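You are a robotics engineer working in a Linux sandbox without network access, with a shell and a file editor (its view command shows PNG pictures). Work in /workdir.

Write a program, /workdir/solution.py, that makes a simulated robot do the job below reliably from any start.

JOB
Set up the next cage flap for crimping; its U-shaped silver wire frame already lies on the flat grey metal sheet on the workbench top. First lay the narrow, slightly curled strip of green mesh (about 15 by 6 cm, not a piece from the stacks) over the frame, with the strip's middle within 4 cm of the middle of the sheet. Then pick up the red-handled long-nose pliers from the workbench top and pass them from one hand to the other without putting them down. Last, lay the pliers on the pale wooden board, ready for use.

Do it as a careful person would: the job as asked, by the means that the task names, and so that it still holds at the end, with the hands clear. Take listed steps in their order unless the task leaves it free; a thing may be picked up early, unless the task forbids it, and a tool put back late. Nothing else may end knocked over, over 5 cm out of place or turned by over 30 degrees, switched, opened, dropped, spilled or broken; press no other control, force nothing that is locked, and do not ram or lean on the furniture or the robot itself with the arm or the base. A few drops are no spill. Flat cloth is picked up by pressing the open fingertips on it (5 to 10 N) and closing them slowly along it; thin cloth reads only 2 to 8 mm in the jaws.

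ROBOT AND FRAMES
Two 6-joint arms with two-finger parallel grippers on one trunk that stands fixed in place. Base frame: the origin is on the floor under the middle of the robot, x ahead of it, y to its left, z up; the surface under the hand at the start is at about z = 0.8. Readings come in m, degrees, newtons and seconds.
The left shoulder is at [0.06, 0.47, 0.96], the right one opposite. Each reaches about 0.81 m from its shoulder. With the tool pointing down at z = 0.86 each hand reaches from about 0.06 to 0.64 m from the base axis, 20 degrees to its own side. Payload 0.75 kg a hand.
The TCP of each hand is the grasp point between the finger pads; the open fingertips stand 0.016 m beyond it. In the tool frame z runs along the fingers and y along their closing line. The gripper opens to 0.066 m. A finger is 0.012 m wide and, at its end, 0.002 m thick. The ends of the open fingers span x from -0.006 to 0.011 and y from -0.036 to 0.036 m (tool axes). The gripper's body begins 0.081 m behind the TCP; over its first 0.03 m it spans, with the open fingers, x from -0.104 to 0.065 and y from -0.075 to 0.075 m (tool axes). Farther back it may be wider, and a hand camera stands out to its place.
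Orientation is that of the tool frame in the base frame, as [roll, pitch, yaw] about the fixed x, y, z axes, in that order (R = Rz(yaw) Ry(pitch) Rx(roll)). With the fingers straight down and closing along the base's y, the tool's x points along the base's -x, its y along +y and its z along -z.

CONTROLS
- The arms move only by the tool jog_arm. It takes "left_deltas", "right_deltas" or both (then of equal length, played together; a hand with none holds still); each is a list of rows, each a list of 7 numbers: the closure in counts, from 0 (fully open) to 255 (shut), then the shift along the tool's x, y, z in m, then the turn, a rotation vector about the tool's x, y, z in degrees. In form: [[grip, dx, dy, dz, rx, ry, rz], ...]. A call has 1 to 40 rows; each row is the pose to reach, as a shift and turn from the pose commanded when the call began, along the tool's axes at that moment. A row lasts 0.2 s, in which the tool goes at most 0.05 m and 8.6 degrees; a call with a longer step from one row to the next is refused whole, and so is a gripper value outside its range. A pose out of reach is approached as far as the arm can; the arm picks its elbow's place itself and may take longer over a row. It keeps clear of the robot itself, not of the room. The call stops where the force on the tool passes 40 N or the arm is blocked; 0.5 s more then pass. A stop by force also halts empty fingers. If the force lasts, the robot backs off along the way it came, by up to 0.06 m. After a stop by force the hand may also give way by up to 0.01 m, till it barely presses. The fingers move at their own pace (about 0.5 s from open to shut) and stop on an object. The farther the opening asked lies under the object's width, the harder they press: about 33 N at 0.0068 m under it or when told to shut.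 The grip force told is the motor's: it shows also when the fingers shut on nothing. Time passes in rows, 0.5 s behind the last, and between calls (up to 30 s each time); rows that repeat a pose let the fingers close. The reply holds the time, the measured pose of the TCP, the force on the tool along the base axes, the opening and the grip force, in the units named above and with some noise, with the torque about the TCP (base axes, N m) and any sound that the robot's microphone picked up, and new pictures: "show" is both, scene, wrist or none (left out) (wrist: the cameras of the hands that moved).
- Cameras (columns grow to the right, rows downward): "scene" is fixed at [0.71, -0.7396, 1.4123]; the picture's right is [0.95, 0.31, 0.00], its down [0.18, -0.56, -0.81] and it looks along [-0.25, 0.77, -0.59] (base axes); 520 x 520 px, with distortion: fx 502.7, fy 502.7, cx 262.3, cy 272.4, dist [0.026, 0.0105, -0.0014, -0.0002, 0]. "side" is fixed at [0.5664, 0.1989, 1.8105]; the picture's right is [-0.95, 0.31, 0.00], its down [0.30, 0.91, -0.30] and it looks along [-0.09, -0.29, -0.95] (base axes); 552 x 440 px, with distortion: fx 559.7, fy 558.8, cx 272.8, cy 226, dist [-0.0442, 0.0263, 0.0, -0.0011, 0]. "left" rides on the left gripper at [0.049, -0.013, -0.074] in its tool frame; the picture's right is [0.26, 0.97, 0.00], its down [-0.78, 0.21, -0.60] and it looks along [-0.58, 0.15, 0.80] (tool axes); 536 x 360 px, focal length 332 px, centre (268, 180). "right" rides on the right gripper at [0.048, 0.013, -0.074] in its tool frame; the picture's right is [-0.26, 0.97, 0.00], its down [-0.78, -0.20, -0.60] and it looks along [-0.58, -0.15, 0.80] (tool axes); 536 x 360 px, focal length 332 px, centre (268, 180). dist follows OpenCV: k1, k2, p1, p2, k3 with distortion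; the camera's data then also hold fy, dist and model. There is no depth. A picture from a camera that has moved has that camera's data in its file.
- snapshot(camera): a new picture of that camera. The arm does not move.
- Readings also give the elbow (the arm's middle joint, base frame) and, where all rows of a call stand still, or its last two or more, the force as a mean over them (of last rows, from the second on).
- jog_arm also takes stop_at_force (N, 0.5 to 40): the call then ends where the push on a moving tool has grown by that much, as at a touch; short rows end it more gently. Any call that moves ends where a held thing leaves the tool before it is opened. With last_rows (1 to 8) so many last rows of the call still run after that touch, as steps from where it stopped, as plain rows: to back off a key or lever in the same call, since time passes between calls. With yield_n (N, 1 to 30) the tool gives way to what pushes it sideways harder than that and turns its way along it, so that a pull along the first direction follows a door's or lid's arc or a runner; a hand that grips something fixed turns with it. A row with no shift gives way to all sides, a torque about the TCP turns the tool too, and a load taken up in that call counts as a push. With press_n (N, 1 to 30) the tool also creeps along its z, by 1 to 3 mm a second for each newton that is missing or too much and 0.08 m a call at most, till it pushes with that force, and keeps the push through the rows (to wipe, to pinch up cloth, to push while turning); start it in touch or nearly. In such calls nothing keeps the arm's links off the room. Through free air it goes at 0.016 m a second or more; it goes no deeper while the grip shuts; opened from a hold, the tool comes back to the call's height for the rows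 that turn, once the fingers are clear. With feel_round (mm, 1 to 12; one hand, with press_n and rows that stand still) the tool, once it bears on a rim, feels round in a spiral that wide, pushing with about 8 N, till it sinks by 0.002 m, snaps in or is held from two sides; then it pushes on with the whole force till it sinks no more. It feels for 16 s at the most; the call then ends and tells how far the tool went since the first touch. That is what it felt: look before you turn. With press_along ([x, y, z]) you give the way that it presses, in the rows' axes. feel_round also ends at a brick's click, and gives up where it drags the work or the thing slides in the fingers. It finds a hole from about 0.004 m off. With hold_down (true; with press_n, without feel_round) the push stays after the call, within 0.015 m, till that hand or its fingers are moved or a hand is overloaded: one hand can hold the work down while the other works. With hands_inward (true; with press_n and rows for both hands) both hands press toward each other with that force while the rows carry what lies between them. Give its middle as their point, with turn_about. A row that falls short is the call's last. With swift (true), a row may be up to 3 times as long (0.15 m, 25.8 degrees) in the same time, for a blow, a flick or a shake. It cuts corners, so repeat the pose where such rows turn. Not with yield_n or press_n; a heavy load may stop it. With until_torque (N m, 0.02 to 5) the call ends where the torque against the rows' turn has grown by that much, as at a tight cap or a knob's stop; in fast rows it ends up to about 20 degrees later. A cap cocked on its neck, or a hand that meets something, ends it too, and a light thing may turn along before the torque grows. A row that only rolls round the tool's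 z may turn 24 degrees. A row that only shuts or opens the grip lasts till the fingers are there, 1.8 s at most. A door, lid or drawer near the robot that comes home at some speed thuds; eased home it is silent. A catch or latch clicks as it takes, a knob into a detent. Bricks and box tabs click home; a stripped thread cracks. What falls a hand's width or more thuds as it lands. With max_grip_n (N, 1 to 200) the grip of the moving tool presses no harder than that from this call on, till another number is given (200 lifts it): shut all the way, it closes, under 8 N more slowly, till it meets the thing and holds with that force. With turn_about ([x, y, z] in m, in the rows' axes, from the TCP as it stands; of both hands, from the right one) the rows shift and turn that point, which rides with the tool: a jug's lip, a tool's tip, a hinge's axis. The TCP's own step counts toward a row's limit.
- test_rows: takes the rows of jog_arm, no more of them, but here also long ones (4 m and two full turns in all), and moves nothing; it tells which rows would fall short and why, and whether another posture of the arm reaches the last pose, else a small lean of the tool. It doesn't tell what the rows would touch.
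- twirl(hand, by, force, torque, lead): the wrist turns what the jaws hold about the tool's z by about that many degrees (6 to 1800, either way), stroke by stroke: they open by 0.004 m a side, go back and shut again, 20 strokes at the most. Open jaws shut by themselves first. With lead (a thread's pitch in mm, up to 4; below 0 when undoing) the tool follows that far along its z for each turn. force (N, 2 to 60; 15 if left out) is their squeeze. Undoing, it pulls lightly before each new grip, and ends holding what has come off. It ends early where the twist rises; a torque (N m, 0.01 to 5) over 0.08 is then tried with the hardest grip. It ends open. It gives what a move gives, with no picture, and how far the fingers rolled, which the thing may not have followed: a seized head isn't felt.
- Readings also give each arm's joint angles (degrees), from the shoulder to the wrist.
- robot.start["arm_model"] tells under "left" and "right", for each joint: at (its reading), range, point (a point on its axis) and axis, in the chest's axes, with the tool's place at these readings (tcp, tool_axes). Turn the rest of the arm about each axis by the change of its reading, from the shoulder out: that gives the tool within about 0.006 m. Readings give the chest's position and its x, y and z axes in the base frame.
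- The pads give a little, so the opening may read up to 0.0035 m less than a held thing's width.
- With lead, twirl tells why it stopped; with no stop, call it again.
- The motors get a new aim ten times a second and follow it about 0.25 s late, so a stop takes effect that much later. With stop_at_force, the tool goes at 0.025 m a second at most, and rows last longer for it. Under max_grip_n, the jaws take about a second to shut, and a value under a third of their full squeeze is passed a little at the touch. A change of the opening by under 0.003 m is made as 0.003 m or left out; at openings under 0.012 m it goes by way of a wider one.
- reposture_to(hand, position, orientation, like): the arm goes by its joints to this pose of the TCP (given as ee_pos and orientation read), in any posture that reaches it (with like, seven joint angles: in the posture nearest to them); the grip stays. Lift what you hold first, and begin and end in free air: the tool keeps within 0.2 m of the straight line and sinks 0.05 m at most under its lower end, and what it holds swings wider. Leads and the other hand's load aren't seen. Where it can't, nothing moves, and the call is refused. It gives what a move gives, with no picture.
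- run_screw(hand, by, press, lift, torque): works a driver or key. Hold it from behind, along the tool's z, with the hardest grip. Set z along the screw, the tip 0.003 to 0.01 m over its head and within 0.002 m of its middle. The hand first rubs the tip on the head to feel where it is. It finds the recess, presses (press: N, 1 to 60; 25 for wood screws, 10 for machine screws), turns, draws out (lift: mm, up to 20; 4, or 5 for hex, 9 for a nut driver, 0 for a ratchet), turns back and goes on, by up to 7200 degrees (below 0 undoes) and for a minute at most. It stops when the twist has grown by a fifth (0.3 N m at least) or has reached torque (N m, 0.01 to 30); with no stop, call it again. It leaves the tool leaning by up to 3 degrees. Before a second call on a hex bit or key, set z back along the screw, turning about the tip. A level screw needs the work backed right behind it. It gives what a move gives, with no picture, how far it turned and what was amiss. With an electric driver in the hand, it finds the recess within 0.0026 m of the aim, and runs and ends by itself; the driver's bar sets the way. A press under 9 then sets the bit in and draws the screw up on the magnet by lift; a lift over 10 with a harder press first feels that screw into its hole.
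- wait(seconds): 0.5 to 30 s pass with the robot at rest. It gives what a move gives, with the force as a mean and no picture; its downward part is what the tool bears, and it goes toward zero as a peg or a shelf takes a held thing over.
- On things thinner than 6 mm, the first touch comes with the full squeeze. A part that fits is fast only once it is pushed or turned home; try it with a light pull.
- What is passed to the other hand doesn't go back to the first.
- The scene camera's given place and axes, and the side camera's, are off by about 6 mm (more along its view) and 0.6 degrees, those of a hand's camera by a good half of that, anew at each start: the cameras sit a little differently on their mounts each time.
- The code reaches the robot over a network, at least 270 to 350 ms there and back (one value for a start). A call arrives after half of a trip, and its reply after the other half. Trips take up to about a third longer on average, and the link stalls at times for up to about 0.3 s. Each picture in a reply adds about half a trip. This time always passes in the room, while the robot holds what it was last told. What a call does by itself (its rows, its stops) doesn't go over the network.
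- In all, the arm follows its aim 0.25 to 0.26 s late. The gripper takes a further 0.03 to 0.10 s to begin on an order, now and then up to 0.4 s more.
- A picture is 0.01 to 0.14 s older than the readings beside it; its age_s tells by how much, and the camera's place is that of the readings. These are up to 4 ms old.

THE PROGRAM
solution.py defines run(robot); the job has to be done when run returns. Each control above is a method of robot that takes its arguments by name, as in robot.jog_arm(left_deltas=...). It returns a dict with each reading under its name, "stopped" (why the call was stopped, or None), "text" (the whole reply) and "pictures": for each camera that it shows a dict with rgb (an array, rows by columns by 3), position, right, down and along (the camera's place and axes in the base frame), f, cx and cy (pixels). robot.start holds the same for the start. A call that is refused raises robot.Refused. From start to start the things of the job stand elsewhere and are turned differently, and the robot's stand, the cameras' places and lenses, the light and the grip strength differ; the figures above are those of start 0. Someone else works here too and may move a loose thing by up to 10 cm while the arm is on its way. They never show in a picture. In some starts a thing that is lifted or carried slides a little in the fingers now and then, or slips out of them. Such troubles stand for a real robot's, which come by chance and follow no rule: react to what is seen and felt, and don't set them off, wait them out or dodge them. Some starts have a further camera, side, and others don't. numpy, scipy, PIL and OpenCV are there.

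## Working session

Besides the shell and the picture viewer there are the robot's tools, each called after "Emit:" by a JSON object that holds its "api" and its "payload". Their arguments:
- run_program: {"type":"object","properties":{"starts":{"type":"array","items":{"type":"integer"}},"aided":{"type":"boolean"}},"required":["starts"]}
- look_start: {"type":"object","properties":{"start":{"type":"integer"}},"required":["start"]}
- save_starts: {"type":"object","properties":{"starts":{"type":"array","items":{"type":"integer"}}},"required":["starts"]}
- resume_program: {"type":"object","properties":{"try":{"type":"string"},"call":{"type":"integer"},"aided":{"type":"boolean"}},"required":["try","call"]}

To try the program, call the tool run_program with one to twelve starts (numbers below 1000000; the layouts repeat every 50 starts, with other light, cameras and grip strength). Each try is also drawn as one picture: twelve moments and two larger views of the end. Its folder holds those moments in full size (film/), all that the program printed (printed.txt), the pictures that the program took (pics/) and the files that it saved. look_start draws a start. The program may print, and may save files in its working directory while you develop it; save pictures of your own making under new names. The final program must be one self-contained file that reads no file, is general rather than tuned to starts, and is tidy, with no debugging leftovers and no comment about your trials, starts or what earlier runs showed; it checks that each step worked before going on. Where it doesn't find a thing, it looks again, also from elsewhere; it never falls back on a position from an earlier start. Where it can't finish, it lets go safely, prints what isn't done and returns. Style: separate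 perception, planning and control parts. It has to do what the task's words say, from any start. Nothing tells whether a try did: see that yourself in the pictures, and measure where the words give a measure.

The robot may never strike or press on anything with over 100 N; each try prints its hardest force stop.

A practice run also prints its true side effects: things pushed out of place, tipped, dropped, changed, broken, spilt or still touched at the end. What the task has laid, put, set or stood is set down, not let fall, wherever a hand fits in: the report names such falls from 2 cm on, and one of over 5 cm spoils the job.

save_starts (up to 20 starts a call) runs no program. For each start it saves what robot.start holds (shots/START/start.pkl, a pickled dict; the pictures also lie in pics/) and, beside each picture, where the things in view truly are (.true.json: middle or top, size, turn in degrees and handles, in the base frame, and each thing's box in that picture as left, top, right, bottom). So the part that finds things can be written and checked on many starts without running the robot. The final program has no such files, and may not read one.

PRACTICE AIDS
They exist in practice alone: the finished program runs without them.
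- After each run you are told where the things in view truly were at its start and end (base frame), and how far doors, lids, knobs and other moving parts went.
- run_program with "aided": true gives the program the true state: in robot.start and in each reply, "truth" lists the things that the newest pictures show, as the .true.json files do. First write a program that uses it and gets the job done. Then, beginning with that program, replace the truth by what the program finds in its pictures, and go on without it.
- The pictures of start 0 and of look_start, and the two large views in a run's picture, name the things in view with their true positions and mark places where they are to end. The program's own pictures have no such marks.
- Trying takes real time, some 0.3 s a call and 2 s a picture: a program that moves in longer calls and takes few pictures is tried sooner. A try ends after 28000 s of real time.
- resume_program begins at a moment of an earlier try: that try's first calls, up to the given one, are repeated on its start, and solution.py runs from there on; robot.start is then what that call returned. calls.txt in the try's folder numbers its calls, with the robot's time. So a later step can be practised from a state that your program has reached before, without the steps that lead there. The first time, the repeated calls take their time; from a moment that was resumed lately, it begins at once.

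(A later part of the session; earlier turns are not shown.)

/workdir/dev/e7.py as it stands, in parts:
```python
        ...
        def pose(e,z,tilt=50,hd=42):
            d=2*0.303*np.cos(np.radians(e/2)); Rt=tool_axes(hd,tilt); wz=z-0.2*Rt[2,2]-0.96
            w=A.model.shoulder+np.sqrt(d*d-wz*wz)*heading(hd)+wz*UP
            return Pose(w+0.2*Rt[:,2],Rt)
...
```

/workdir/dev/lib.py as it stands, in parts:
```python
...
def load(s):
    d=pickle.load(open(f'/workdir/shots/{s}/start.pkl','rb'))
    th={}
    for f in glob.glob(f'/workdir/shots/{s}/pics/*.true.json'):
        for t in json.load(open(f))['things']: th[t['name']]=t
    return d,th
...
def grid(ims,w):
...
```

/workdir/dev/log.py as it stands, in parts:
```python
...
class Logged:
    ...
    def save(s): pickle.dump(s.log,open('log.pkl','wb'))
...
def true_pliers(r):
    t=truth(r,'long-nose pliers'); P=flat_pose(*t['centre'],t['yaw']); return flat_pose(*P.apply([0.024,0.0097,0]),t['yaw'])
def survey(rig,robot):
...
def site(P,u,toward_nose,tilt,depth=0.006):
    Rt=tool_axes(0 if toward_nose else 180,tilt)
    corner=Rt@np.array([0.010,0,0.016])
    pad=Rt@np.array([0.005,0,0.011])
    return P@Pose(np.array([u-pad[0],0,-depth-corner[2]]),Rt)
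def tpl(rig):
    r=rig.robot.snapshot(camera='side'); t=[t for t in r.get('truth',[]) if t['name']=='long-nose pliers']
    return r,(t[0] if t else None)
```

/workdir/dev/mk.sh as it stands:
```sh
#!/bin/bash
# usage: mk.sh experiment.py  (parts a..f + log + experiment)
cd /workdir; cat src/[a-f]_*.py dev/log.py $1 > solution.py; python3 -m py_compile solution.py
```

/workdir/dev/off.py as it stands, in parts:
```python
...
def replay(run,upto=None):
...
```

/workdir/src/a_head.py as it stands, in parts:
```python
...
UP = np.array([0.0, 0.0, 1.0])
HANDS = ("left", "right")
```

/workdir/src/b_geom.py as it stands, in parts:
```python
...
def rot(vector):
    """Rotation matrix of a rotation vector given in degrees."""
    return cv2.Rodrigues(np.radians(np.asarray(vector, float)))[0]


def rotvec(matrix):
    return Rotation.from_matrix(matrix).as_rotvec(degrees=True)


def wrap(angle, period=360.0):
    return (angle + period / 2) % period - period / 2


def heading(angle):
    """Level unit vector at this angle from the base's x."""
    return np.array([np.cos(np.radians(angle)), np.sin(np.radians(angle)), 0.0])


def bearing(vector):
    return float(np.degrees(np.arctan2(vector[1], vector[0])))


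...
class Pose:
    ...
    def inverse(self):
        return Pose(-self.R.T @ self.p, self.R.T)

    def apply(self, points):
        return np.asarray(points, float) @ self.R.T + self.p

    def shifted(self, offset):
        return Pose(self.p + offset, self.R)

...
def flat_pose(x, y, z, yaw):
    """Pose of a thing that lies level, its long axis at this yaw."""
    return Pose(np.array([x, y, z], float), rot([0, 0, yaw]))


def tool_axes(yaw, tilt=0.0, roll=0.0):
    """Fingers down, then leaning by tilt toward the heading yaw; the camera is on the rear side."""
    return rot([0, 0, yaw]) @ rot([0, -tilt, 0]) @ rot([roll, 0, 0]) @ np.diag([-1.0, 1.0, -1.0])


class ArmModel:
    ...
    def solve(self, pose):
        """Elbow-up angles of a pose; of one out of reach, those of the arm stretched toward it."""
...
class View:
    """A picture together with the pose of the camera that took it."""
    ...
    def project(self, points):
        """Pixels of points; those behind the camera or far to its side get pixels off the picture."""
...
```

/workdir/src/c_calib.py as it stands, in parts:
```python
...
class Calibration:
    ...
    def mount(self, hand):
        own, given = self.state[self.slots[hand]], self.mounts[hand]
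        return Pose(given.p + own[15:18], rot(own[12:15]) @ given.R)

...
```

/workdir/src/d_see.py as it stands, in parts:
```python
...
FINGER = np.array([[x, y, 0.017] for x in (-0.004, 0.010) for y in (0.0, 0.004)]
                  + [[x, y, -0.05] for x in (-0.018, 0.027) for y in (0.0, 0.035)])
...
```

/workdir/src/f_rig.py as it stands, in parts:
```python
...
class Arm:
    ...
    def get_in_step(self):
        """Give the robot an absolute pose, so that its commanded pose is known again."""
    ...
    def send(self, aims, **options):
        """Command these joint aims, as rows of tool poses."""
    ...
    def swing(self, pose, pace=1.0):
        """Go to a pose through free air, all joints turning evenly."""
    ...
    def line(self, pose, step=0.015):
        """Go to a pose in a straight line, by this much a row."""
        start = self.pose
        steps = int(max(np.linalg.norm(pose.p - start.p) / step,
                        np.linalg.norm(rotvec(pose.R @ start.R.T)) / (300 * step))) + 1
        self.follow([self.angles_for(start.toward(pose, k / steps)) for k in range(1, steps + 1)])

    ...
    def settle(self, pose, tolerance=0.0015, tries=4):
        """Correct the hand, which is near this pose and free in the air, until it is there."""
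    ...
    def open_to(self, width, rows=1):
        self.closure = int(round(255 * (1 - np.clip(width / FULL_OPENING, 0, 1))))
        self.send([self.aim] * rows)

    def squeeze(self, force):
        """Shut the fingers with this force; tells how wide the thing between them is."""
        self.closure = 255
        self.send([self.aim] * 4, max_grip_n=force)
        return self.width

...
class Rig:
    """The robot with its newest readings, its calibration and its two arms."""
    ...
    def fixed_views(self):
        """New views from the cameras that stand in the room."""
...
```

View /workdir/m1.png

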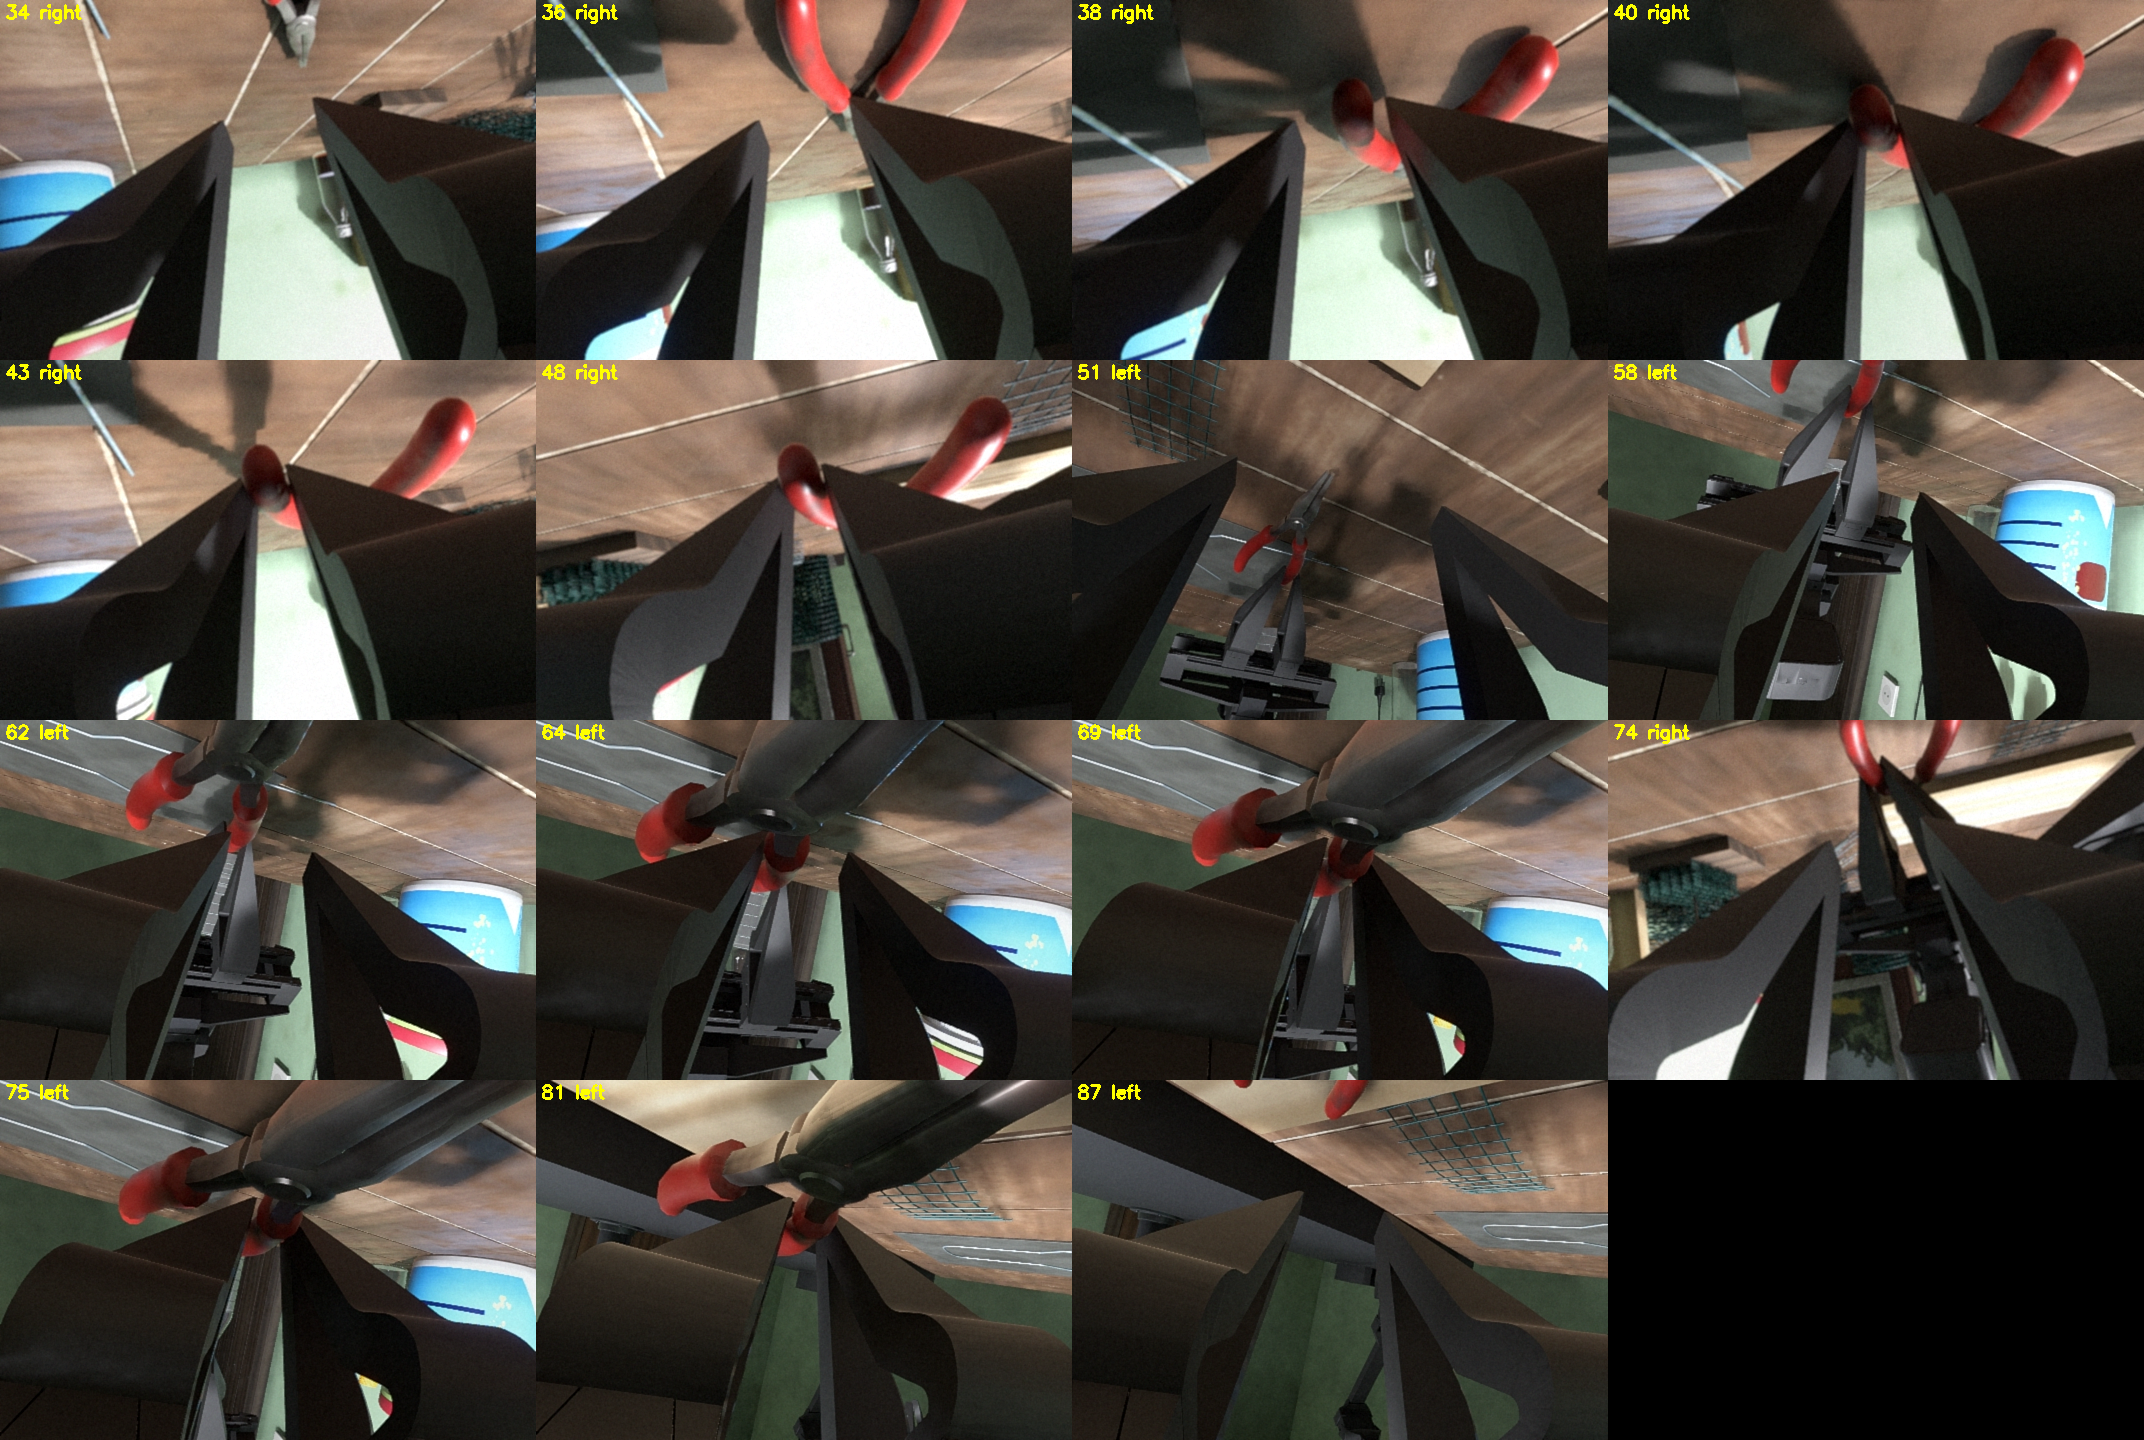

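```bash
cd /workdir; cat >> dev/log.py <<'E'
def hsite(P,u,toward_nose,tilt,depth):
    v=np.interp(-u,[0.025,0.06,0.085],[0.0115,0.019,0.021]); sl=np.interp(-u,[0.045,0.06,0.075,0.09],[12,8,4,0])
    return site(P@flat_pose(u,-v,0,sl),0,toward_nose,tilt,depth)
E
cat > dev/e9.py <<'E'
def run(robot):
    robot=Logged(robot); rig=Rig(robot)
    try:
        L,R=rig.arms['left'],rig.arms['right']
        survey(rig,robot); G=R
        P=true_pliers(robot.start); P00=P
        nose_out=abs(P.yaw)<90
        if not nose_out: P00=P.shifted(-0.04*heading(30))
        G.swing(site(P,-0.04,nose_out,45).shifted(0.08*UP)); G.open_to(0.026)
        tests=[(u,50) for u in (-0.093,-0.088,-0.083,-0.078,-0.073,-0.068,-0.063)]+[(u,57) for u in (-0.088,-0.081,-0.074,-0.067)]+[(u,35) for u in (-0.088,-0.08,-0.072)]
        if not nose_out: tests=[(u,45) for u in (-0.04,-0.03,-0.035,-0.045,-0.05,-0.055,-0.06,-0.065)]+[(u,54) for u in (-0.04,-0.048,-0.055)]+[(u,30) for u in (-0.033,-0.04,-0.048)]
        for u,tilt in tests:
            g=hsite(P,u,nose_out,tilt,0.007)
            try:
                A=g.shifted(0.03*UP); G.swing(A); G.settle(A)
                G.line(g.shifted(-0.002*UP),0.005); w=G.squeeze(15); P0=true_pliers(tpl(rig)[0]); H=P0.inverse()@G.pose; uu=H.apply([0.005,0,0.011])
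                U=g.shifted(0.045*UP); G.line(U,0.01); G.send([G.aim]*10); t2=tpl(rig)[1]
                print(u,tilt,'at',uu*1e3,'yaw %.1f'%wrap(bearing(H.R[:,2]),180),'w',w,G.width,'F',rig.reply['right_finger_force'],t2['centre'][2],t2['tilt'])
                g=hsite(P00,u,nose_out,tilt,0.007); G.line(g.shifted(0.03*UP)); G.line(g,0.005)
            except Trouble as t: print(u,tilt,'w',w,'LOST'); G.get_in_step()
            G.open_to(0.026,2); G.line(g.shifted(0.04*UP)); P=true_pliers(tpl(rig)[0])
    finally:
        robot.save()
E
dev/mk.sh dev/e9.py
```

```text
(no output)
```

Emit:
{"api": "run_program", "payload": {"starts": [21,16], "aided": true}}

```text
start 21: the program ran to its end; ended at 331 s after 210 calls; force stops 0; side effects: none; picture: runs/016_start21/film.png
truly, at the start (base frame, m): curled fifteen by six centimetre mesh panel middle [0.37, 0.043, 0.807], turned 94.0 degrees; zinc sheet middle [0.41, -0.18, 0.801], turned -90.0 degrees; long-nose pliers middle [0.537, -0.015, 0.807], turned 25.0 degrees; cage base board middle [0.38, 0.2, 0.807], turned 0.0 degrees; wire frame middle [0.451, -0.159, 0.803], turned -90.0 degrees; long-nose pliers handle middle [0.508, -0.002, 0.807], turned to 0.0 degrees (shut 0.0, open 30.0); finished mesh flap middle [0.596, 0.352, 0.829], turned 138.0 degrees; finished mesh flap middle [0.597, 0.344, 0.822], turned 138.0 degrees; finished mesh flap middle [0.602, 0.354, 0.836], turned 139.0 degrees; finished mesh flap middle [0.601, 0.346, 0.825], turned 137.0 degrees; finished mesh flap middle [0.597, 0.356, 0.832], turned 134.0 degrees; finished mesh flap middle [0.59, 0.35, 0.815], turned 135.0 degrees; finished mesh flap middle [0.594, 0.344, 0.812], turned 136.0 degrees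; finished mesh flap middle [0.592, 0.346, 0.808], turned 137.0 degrees; finished mesh flap middle [0.591, 0.361, 0.819], turned 131.0 degrees; finished mesh flap middle [0.591, 0.348, 0.802], turned 131.0 degrees
truly, at the end (base frame, m): curled fifteen by six centimetre mesh panel middle [0.37, 0.043, 0.807], turned 94.0 degrees; zinc sheet middle [0.41, -0.18, 0.801], turned -90.0 degrees; long-nose pliers middle [0.537, -0.017, 0.807], turned 24.0 degrees; cage base board middle [0.38, 0.2, 0.807], turned 0.0 degrees; long-nose pliers handle middle [0.509, -0.003, 0.807], turned to 1.3 degrees (shut 0.0, open 30.0); wire frame middle [0.451, -0.159, 0.803], turned -90.0 degrees; spike stand middle [0.726, 0.183, 0.867], turned -90.0 degrees; mesh square middle [0.741, 0.183, 0.848], turned -90.0 degrees; mesh square middle [0.742, 0.184, 0.844], turned -90.0 degrees; mesh square middle [0.742, 0.183, 0.846], turned -90.0 degrees; mesh square middle [0.742, 0.184, 0.842], turned -90.0 degrees; mesh square middle [0.742, 0.183, 0.838], turned -91.0 degrees; mesh square middle [0.743, 0.182, 0.836], turned -91.0 degrees; mesh square middle [0.743, 0.184, 0.84], turned -90.0 degrees; mesh square middle [0.743, 0.183, 0.83], turned -91.0 degrees; mesh square middle [0.742, 0.183, 0.825], turned -90.0 degrees
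truly, parts that move: long-nose pliers handle turns from 0 (shut) to 30 (open) degrees: 0 at the start, 0 to 1.3 on the way, 1.3 at the end; row of wire ends turns from 0 (shut) to 100 (open) degrees: -0 at the start, -0 to -0 on the way, -0 at the end
-0.093 50 at [-94.6 -20.2  -1.4] yaw -1.8 w 0.0105 0.0105 F 12.9 0.83 22
-0.088 50 at [-88.1 -20.5  -1. ] yaw 0.3 w 0.0107 0.0107 F 16.2 0.851 1
-0.083 50 at [-83.6 -20.1  -0.3] yaw 2.0 w 0.0109 0.0109 F 13.5 0.831 24
-0.078 50 at [-75.6 -18.6   0.8] yaw 4.6 w 0.0108 0.0108 F 13.1 0.848 1
-0.073 50 at [-72.  -19.8   0.7] yaw 4.9 w 0.0109 0.0109 F 14.0 0.85 0
-0.068 50 at [-67.9 -18.3  -0.7] yaw 8.0 w 0.0111 0.0111 F 14.0 0.851 1
-0.063 50 at [-63.4 -18.6  -0.5] yaw 11.0 w 0.0111 0.0111 F 14.1 0.852 1
-0.088 57 at [-86.6 -21.1  -1.3] yaw 1.8 w 0.0108 0.0105 F 16.0 0.831 23
-0.081 57 at [-78.6 -21.1  -0.8] yaw 2.5 w 0.011 0.0109 F 13.5 0.851 0
-0.074 57 at [-71.9 -20.5  -1.6] yaw 4.4 w 0.0109 0.0109 F 14.0 0.849 1
-0.067 57 at [-67.2 -20.2  -0.7] yaw 7.4 w 0.0111 0.0111 F 13.1 0.849 0
-0.088 35 at [-85.8 -19.9   0.4] yaw 0.7 w 0.011 0.0108 F 15.0 0.83 24
-0.08 35 at [-77.3 -19.9   0.6] yaw 2.4 w 0.011 0.011 F 13.2 0.848 0
-0.072 35 at [-71.7 -19.1   0.6] yaw 6.1 w 0.0111 0.0111 F 14.6 0.848 0

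start 16: the program ran to its end; ended at 330 s after 214 calls; force stops 0; side effects: none; picture: runs/016_start16/film.png
truly, at the start (base frame, m): curled fifteen by six centimetre mesh panel middle [0.382, -0.028, 0.807], turned 145.0 degrees; zinc sheet middle [0.46, -0.23, 0.801], turned -90.0 degrees; long-nose pliers middle [0.571, -0.008, 0.807], turned -135.0 degrees; cage base board middle [0.43, 0.15, 0.807], turned 0.0 degrees; wire frame middle [0.501, -0.209, 0.803], turned -90.0 degrees; long-nose pliers handle middle [0.603, -0.009, 0.807], turned to 0.0 degrees (shut 0.0, open 30.0)
truly, at the end (base frame, m): curled fifteen by six centimetre mesh panel middle [0.382, -0.028, 0.807], turned 145.0 degrees; zinc sheet middle [0.46, -0.23, 0.801], turned -90.0 degrees; long-nose pliers middle [0.533, -0.024, 0.807], turned -140.0 degrees; cage base board middle [0.43, 0.15, 0.807], turned 0.0 degrees; long-nose pliers handle middle [0.564, -0.029, 0.807], turned to 0.9 degrees (shut 0.0, open 30.0); wire frame middle [0.501, -0.209, 0.803], turned -90.0 degrees; spike stand middle [0.776, 0.133, 0.867], turned -90.0 degrees; mesh square middle [0.791, 0.133, 0.848], turned -90.0 degrees; mesh square middle [0.792, 0.133, 0.844], turned -90.0 degrees; mesh square middle [0.792, 0.133, 0.842], turned -90.0 degrees; mesh square middle [0.792, 0.133, 0.846], turned -90.0 degrees; mesh square middle [0.792, 0.133, 0.838], turned -91.0 degrees; mesh square middle [0.793, 0.132, 0.836], turned -91.0 degrees; mesh square middle [0.793, 0.133, 0.84], turned -90.0 degrees; mesh square middle [0.792, 0.133, 0.826], turned -90.0 degrees; mesh square middle [0.792, 0.133, 0.825], turned -90.0 degrees
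truly, parts that move: long-nose pliers handle turns from 0 (shut) to 30 (open) degrees: 0 at the start, 0 to 2.2 on the way, 0.9 at the end
-0.04 45 at [-39.8 -11.8   2.1] yaw 14.6 w 0.0108 0.0108 F 13.3 0.842 1
-0.03 45 at [-31.   -8.5   0.6] yaw 14.5 w 0.0108 0.0108 F 12.9 0.851 1
-0.035 45 at [-37.3 -11.2   0.8] yaw 14.1 w 0.0108 0.0108 F 12.1 0.847 0
-0.045 45 at [-46.  -12.9   1. ] yaw 15.0 w 0.0104 0.0104 F 13.9 0.848 1
-0.05 45 at [-52.7 -14.8   1.1] yaw 14.6 w 0.0104 0.0104 F 11.8 0.844 2
-0.055 45 at [-56.1 -16.2   1.9] yaw 14.1 w 0.0108 0.0108 F 12.0 0.847 1
-0.06 45 at [-60.7 -17.    1.7] yaw 9.1 w 0.0112 0.0112 F 13.3 0.839 11
-0.065 45 at [-66.9 -17.2   1.9] yaw 5.3 w 0.0112 0.0112 F 12.7 0.845 1
-0.04 54 at [-39.  -11.3   0.2] yaw 13.4 w 0.0108 0.0108 F 11.9 0.85 1
-0.048 54 at [-49.6 -14.6   0.9] yaw 14.0 w 0.0104 0.0104 F 12.1 0.847 1
-0.055 54 at [-55.2 -15.6   0.4] yaw 13.2 w 0.0112 0.0108 F 11.9 0.845 1
-0.033 30 at [-33.  -10.9   1.1] yaw 14.0 w 0.0108 0.0108 F 11.7 0.846 1
-0.04 30 at [-41.5 -12.9   1.5] yaw 15.0 w 0.0108 0.0108 F 13.4 0.841 1
-0.048 30 at [-48.1 -15.3   1.9] yaw 15.9 w 0.0108 0.0108 F 12.3 0.846 1
```

```bash
cd /workdir; cat > dev/e11.py <<'E'
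def run(robot):
    robot=Logged(robot); rig=Rig(robot)
    try:
        L,R=rig.arms['left'],rig.arms['right']
        survey(rig,robot); L.open_to(0.012); R.open_to(0.012)
        for tr,tl in ((30,30),(38,38),(45,45),(55,30)):
            A=Pose(np.array([0.44,-0.02,0.89]),tool_axes(90,tr)); R.swing(A.shifted(0.03*UP)); R.line(A); R.settle(A); r0=R.pose
            need=sum(0.104*np.cos(np.radians(t))-0.081*np.sin(np.radians(t)) for t in(tr,tl))
            B=lambda s: Pose(A.p+[0,s,0],tool_axes(-90,tl))
            L.swing(B(need+0.10)); L.swing(B(need+0.04)); L.settle(B(need+0.04)); out=[]
            for k in np.arange(0.03,-0.041,-0.005):
                if need+k<0.03: break
                L.line(B(need+k),0.005); gap=L.pose.p[1]-R.pose.p[1]; mv=np.linalg.norm(rotvec(R.pose.R@r0.R.T))
                out.append('%.0f:%.0f/%.1f'%(k*1e3,(gap-need)*1e3,mv))
                if mv>0.8 or gap-need>k+0.008: break
            print(tr,tl,'need %.0f'%(need*1e3),' '.join(out)); rig.fixed_views()
            L.line(B(need+0.15))
    finally:
        robot.save()
E
dev/mk.sh dev/e11.py
```

```text
(no output)
```

Emit:
{"api": "run_program", "payload": {"starts": [16]}}

```text
start 16: the program ran to its end; ended at 174 s after 119 calls; force stops 0; side effects: none; picture: runs/017_start16/film.png
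truly, at the start (base frame, m): curled fifteen by six centimetre mesh panel middle [0.382, -0.028, 0.807], turned 145.0 degrees; zinc sheet middle [0.46, -0.23, 0.801], turned -90.0 degrees; long-nose pliers middle [0.571, -0.008, 0.807], turned -135.0 degrees; cage base board middle [0.43, 0.15, 0.807], turned 0.0 degrees; wire frame middle [0.501, -0.209, 0.803], turned -90.0 degrees; long-nose pliers handle middle [0.603, -0.009, 0.807], turned to 0.0 degrees (shut 0.0, open 30.0)
truly, at the end (base frame, m): curled fifteen by six centimetre mesh panel middle [0.382, -0.028, 0.807], turned 145.0 degrees; zinc sheet middle [0.46, -0.23, 0.801], turned -90.0 degrees; long-nose pliers middle [0.571, -0.008, 0.807], turned -135.0 degrees; cage base board middle [0.43, 0.15, 0.807], turned 0.0 degrees; long-nose pliers handle middle [0.603, -0.009, 0.807], turned to 0.0 degrees (shut 0.0, open 30.0); wire frame middle [0.501, -0.209, 0.803], turned -90.0 degrees; finished mesh flap middle [0.644, 0.293, 0.812], turned 136.0 degrees; finished mesh flap middle [0.648, 0.294, 0.822], turned 138.0 degrees; finished mesh flap middle [0.64, 0.299, 0.815], turned 135.0 degrees; finished mesh flap middle [0.642, 0.295, 0.808], turned 137.0 degrees; finished mesh flap middle [0.651, 0.296, 0.825], turned 137.0 degrees; finished mesh flap middle [0.647, 0.302, 0.829], turned 138.0 degrees; finished mesh flap middle [0.641, 0.298, 0.802], turned 131.0 degrees; finished mesh flap middle [0.643, 0.299, 0.805], turned 133.0 degrees; finished mesh flap middle [0.647, 0.306, 0.832], turned 134.0 degrees; finished mesh flap middle [0.652, 0.304, 0.836], turned 139.0 degrees
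truly, parts that move: long-nose pliers handle turns from 0 (shut) to 30 (open) degrees: 0 at the start, 0 to 0 on the way, 0 at the end
30 30 need 99 30:31/0.1 25:27/0.1 20:21/0.1 15:17/0.1 10:14/0.1 5:9/0.1 -0:3/0.2 -5:-2/0.2 -10:-8/0.2 -15:-12/0.2 -20:-18/0.2 -25:-17/0.5 -30:-18/0.9
38 38 need 64 30:29/0.3 25:24/0.4 20:19/0.4 15:14/0.4 10:10/0.4 5:5/0.4 -0:-0/0.5 -5:-6/0.5 -10:-10/0.5 -15:-15/0.5 -20:-20/0.5 -25:-23/0.6 -30:-24/0.7
45 45 need 33 30:31/0.2 25:26/0.3 20:20/0.3 15:15/0.3 10:10/0.3 5:5/0.3 -0:-1/0.4
55 30 need 43 30:31/0.3 25:27/0.3 20:22/0.3 15:17/0.4 10:12/0.3 5:6/0.3 -0:1/0.4 -5:-4/0.4 -10:-9/0.4
```

```bash
cd /workdir; python3 - <<'E'
exec(open('dev/off.py').read())
ims=[]
for run in ('008_start8','012_start16','007_start23'):
    log,C,V,th=replay(run,24)
    for h in HANDS:
        vs=[v for v in V if v.cam==h and v.i<=24]
        g=np.array([np.log(v.rgb.astype(np.float32).mean(2)+8) for v in vs]); m=g.mean(0)
        im=np.clip((m-2.5)/2.7*255,0,255).astype(np.uint8); im=np.dstack([im]*3)
        v=View(vs[0].picture,C.mount(h))
        for s in(1,-1):
            for p in ([0.009,0.033*s,0.016],[-0.002,0.033*s,0.016],[-0.012,0.033*s,-0.042]):
                u=v.project(np.array(p)); cv2.circle(im,tuple(np.round(u).astype(int)),2,(255,0,0),-1)
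            hull=cv2.convexHull(np.round(v.project((FINGER+[0,0.033,0])*[1,s,1])).astype(np.int32)); cv2.polylines(im,[hull],True,(0,255,0))
        print(run,h,C.state[C.slots[h]][12:]*[1,1,1,1e3,1e3,1e3]); ims.append(im)
lib.save('m1.png',lib.grid(ims,2))
E
```

```text
008_start8 left [ 0.4  0.1  0.   5.9  1.6 -4.5]
008_start8 right [-0.1 -0.1  0.   1.1 -1.7 -1.5]
012_start16 left [-0.1 -0.1 -0.   6.1  0.6  1.6]
012_start16 right [-0.2 -0.2  0.  -4.3 -2.2  5.4]
007_start23 left [-0.1  0.2 -0.   2.8  2.3 -3.7]
007_start23 right [ 0.1  0.2 -0.  -1.4  1.5 -0.9]
```

View /workdir/m1.png

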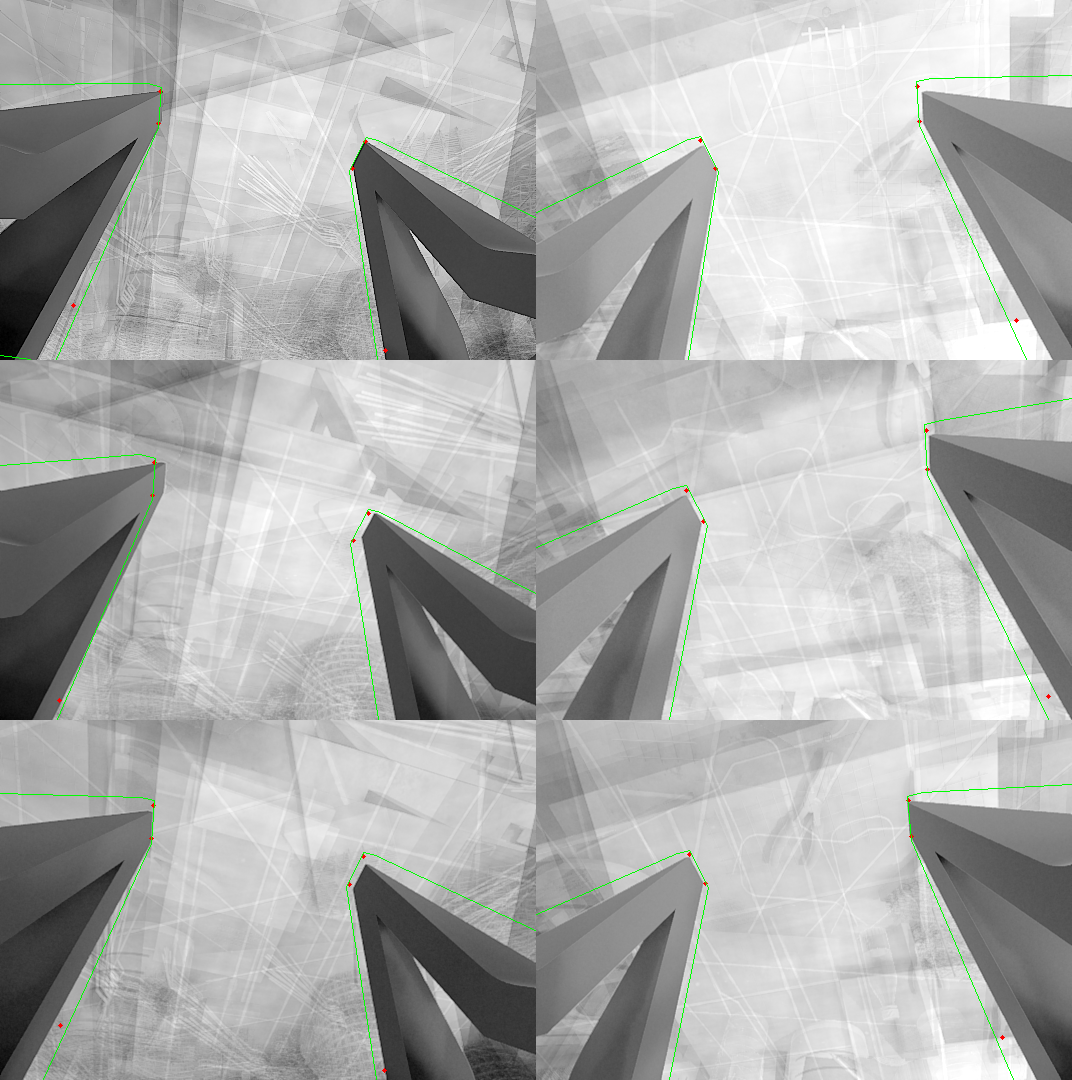

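```bash
cd /workdir; cat > dev/an9.py <<'E'
exec(open('dev/off.py').read())
from scipy.ndimage import map_coordinates
D=[]
for run in sorted(glob.glob('runs/0*')):
    run=run[5:]
    if int(run[:3]) not in (6,7,8,9,12): continue
    log,C,V,th=replay(run,24)
    for h in HANDS:
        vs=[v for v in V if v.cam==h and v.i<=24]
        m=np.mean([np.log(v.rgb.astype(np.float32).mean(2)+8) for v in vs],0); m=cv2.GaussianBlur(m,(0,0),0.8)
        v=View(vs[0].picture,C.mount(h)); out=[]
        for s in (1,-1):
            P=v.project(np.array([[0.013,0.040*s,0.004],[0.008,0.033*s,0.016],[-0.002,0.033*s,0.016],[-0.0035,0.033*s,0.002]]))
            cen=P.mean(0)
            def score(Q):
                t=np.linspace(0.1,0.9,12)[:,None]; sc=0
                for a,b in zip(Q[:-1],Q[1:]):
                    n=np.array([(b-a)[1],-(b-a)[0]]); n/=np.linalg.norm(n); 
                    if n@((a+b)/2-Q.mean(0))<0: n=-n
                    X=a+t*(b-a); sc+=np.mean(map_coordinates(m,(X+1.2*n).T[::-1],order=1)-map_coordinates(m,(X-1.2*n).T[::-1],order=1))
                return sc
            b=max(((score(P+[i,j]),i,j) for i in range(-16,17,2) for j in range(-16,17,2)))
            Q=P+b[1:]
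            for k in range(3):
                r=minimize(lambda x:-score(x.reshape(4,2))+0.0003*np.sum((x.reshape(4,2)-Q)[[0,3]]**2),Q.ravel(),method='Powell',options=dict(xtol=0.02,ftol=1e-4)); 
                if np.abs(r.x.reshape(4,2)-Q).max()<15: Q=r.x.reshape(4,2)
            out.append(Q)
        D.append((run,h,vs[0].picture,C.mounts[h],C.state[C.slots[h]][12:].copy(),C.covariance[C.slots[h],C.slots[h]][12:,12:].copy(),out,vs[0].opening))
        print(run,h,out[0][1:3].ravel(),out[1][1:3].ravel(),'%.2f'%-r.fun)
pickle.dump([(a,b,{k:c[k] for k in c},(d.p,d.R),e,f,g,w) for a,b,c,d,e,f,g,w in D],open('dev/tips.pkl','wb'))
E
time python3 dev/an9.py
```

```text
006_start2 left [390.6 135.9 376.4 164.4] [152.   75.4 150.1 111.9] 1.22
006_start2 right [379.   80.6 380.7 116. ] [148.  138.2 162.5 165.3] 1.64
007_start0 left [376.7 130.4 363.1 156.8] [163.1  71.5 160.6 104.9] 1.54
007_start0 right [388.6  71.2 389.1 106.4] [156.2 128.8 171.  157.6] 1.78
007_start13 left [378.5 132.5 364.6 159.1] [164.9  77.9 162.6 111.6] 1.92
007_start13 right [361.   74.8 363.5 105.7] [156.7 125.9 170.3 151.2] 1.43
007_start23 left [365.2 143.2 352.3 168.7] [152.5  90.  150.5 122.1] 1.86
007_start23 right [370.8  80.4 373.2 114.2] [152.5 135.3 166.5 162.1] 1.67
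007_start35 left [379.2 148.7 366.  173.7] [167.5  94.9 164.7 126.8] 1.76
007_start35 right [384.6  78.5 386.3 113.4] [152.4 136.9 167.7 165.3] 1.41
007_start7 left [388.8 141.  375.  166.6] [175.1  86.2 172.3 118.7] 1.16
007_start7 right [385.6  73.3 387.3 108.4] [154.3 131.4 168.7 159.6] 1.53
007_start8 left [364.2 140.5 351.9 165.4] [163.   90.  161.4 121.9] 1.23
007_start8 right [385.6  90.  386.3 122.1] [167.5 145.2 180.8 170.7] 1.66
008_start13 left [378.4 132.7 364.6 159. ] [164.1  81.1 161.6 112.5] 1.80
008_start13 right [361.   74.8 363.5 105.8] [156.7 126.2 170.3 150.4] 1.41
008_start8 left [364.1 139.8 352.  165.7] [162.5  89.8 161.6 121.6] 1.24
008_start8 right [385.5  90.1 386.4 122.1] [166.7 143.8 180.4 169.5] 1.83
009_start21 left [370.1 145.  357.3 169.7] [164.1  97.6 161.7 126.9] 1.50
009_start21 right [385.7  78.3 387.3 112.4] [158.5 134.3 172.9 161.1] 1.42
009_start25 left [368.2 131.8 355.  158.1] [162.7  78.8 159.5 111.1] 1.67
009_start25 right [377.7  80.2 380.5 115.2] [155.8 136.5 170.6 163.1] 1.68
012_start16 left [374.2 151.9 360.9 176.7] [165.3 101.1 163.3 131.8] 1.72
012_start16 right [392.5  73.8 393.3 110.7] [149.5 133.8 165.4 163.6] 1.74
012_start21 left [370.1 145.4 357.2 169.6] [164.6  94.4 163.3 123.8] 1.54
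012_start21 right [385.7  78.3 387.3 112.4] [158.5 134.3 172.8 161.2] 1.42
real	0m29.750s
user	0m26.822s
sys	0m3.619s
```

```bash
cd /workdir; cat > dev/an10.py <<'E'
exec(open('dev/off.py').read())
np.set_printoptions(precision=2)
D=pickle.load(open('dev/tips.pkl','rb')); D=[d for d in D if d[0][:3] not in('008',) and d[0]!='012_start21']
def cross2(a,b): return a[0]*b[1]-a[1]*b[0]
def res(x):
    ax,ay,az,cx,cz,ox,oy,ix,iy=x[:9]; r=[]
    for k,(run,h,pic,(p,R),m,cov,out,w) in enumerate(D):
        d=x[9+6*k:15+6*k]; v=View(pic,Pose(p+d[3:]*1e-3,rot(d[:3])@R))
        r+=list(np.linalg.solve(np.linalg.cholesky(cov),d*[1,1,1,1e-3,1e-3,1e-3]-m))
        for s,Q in zip((1,-1),out):
            P=v.project(np.array([[ox,oy*s,4],[ax,ay*s,az],[cx,33*s,cz],[ix,33*s,2]])*1e-3)
            r+=list((P[1:3]-Q[1:3]).ravel()/0.8)
            for a,b in((0,1),(3,2)):
                n=(Q[a]-Q[b])/np.linalg.norm(Q[a]-Q[b]); r.append(cross2(n,P[a]-Q[b])/0.8)
    r+=[(ay-33)*3,iy]
    return np.array(r)
r=least_squares(res,np.r_[8,33,16,-2,16,13,40,-3.5,0,np.zeros(6*len(D))],loss='soft_l1')
print(r.x[:9]); f=r.fun[:-2].reshape(len(D),-1); print(np.sqrt((f**2).mean(0))); M=r.x[9:].reshape(-1,6); print(M.mean(0),M.std(0))
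J=r.jac; print(np.sqrt(np.diag(np.linalg.inv(J.T@J)))[:9])
E
python3 dev/an10.py
```

```text
[ 8.65 32.97 12.46 -1.63 12.55 11.49 33.42 -3.26 -0.  ]
[0.29 0.16 0.83 0.38 0.78 1.38 0.52 0.51 0.62 0.54 0.55 0.48 0.49 0.73 0.67 0.86 1.17 0.61]
[ 0.    0.01 -0.12 -0.19 -0.79 -3.48] [0.21 0.19 0.31 3.14 1.76 4.04]
[0.24 0.13 0.75 0.19 0.73 0.38 0.69 0.22 1.  ]
```

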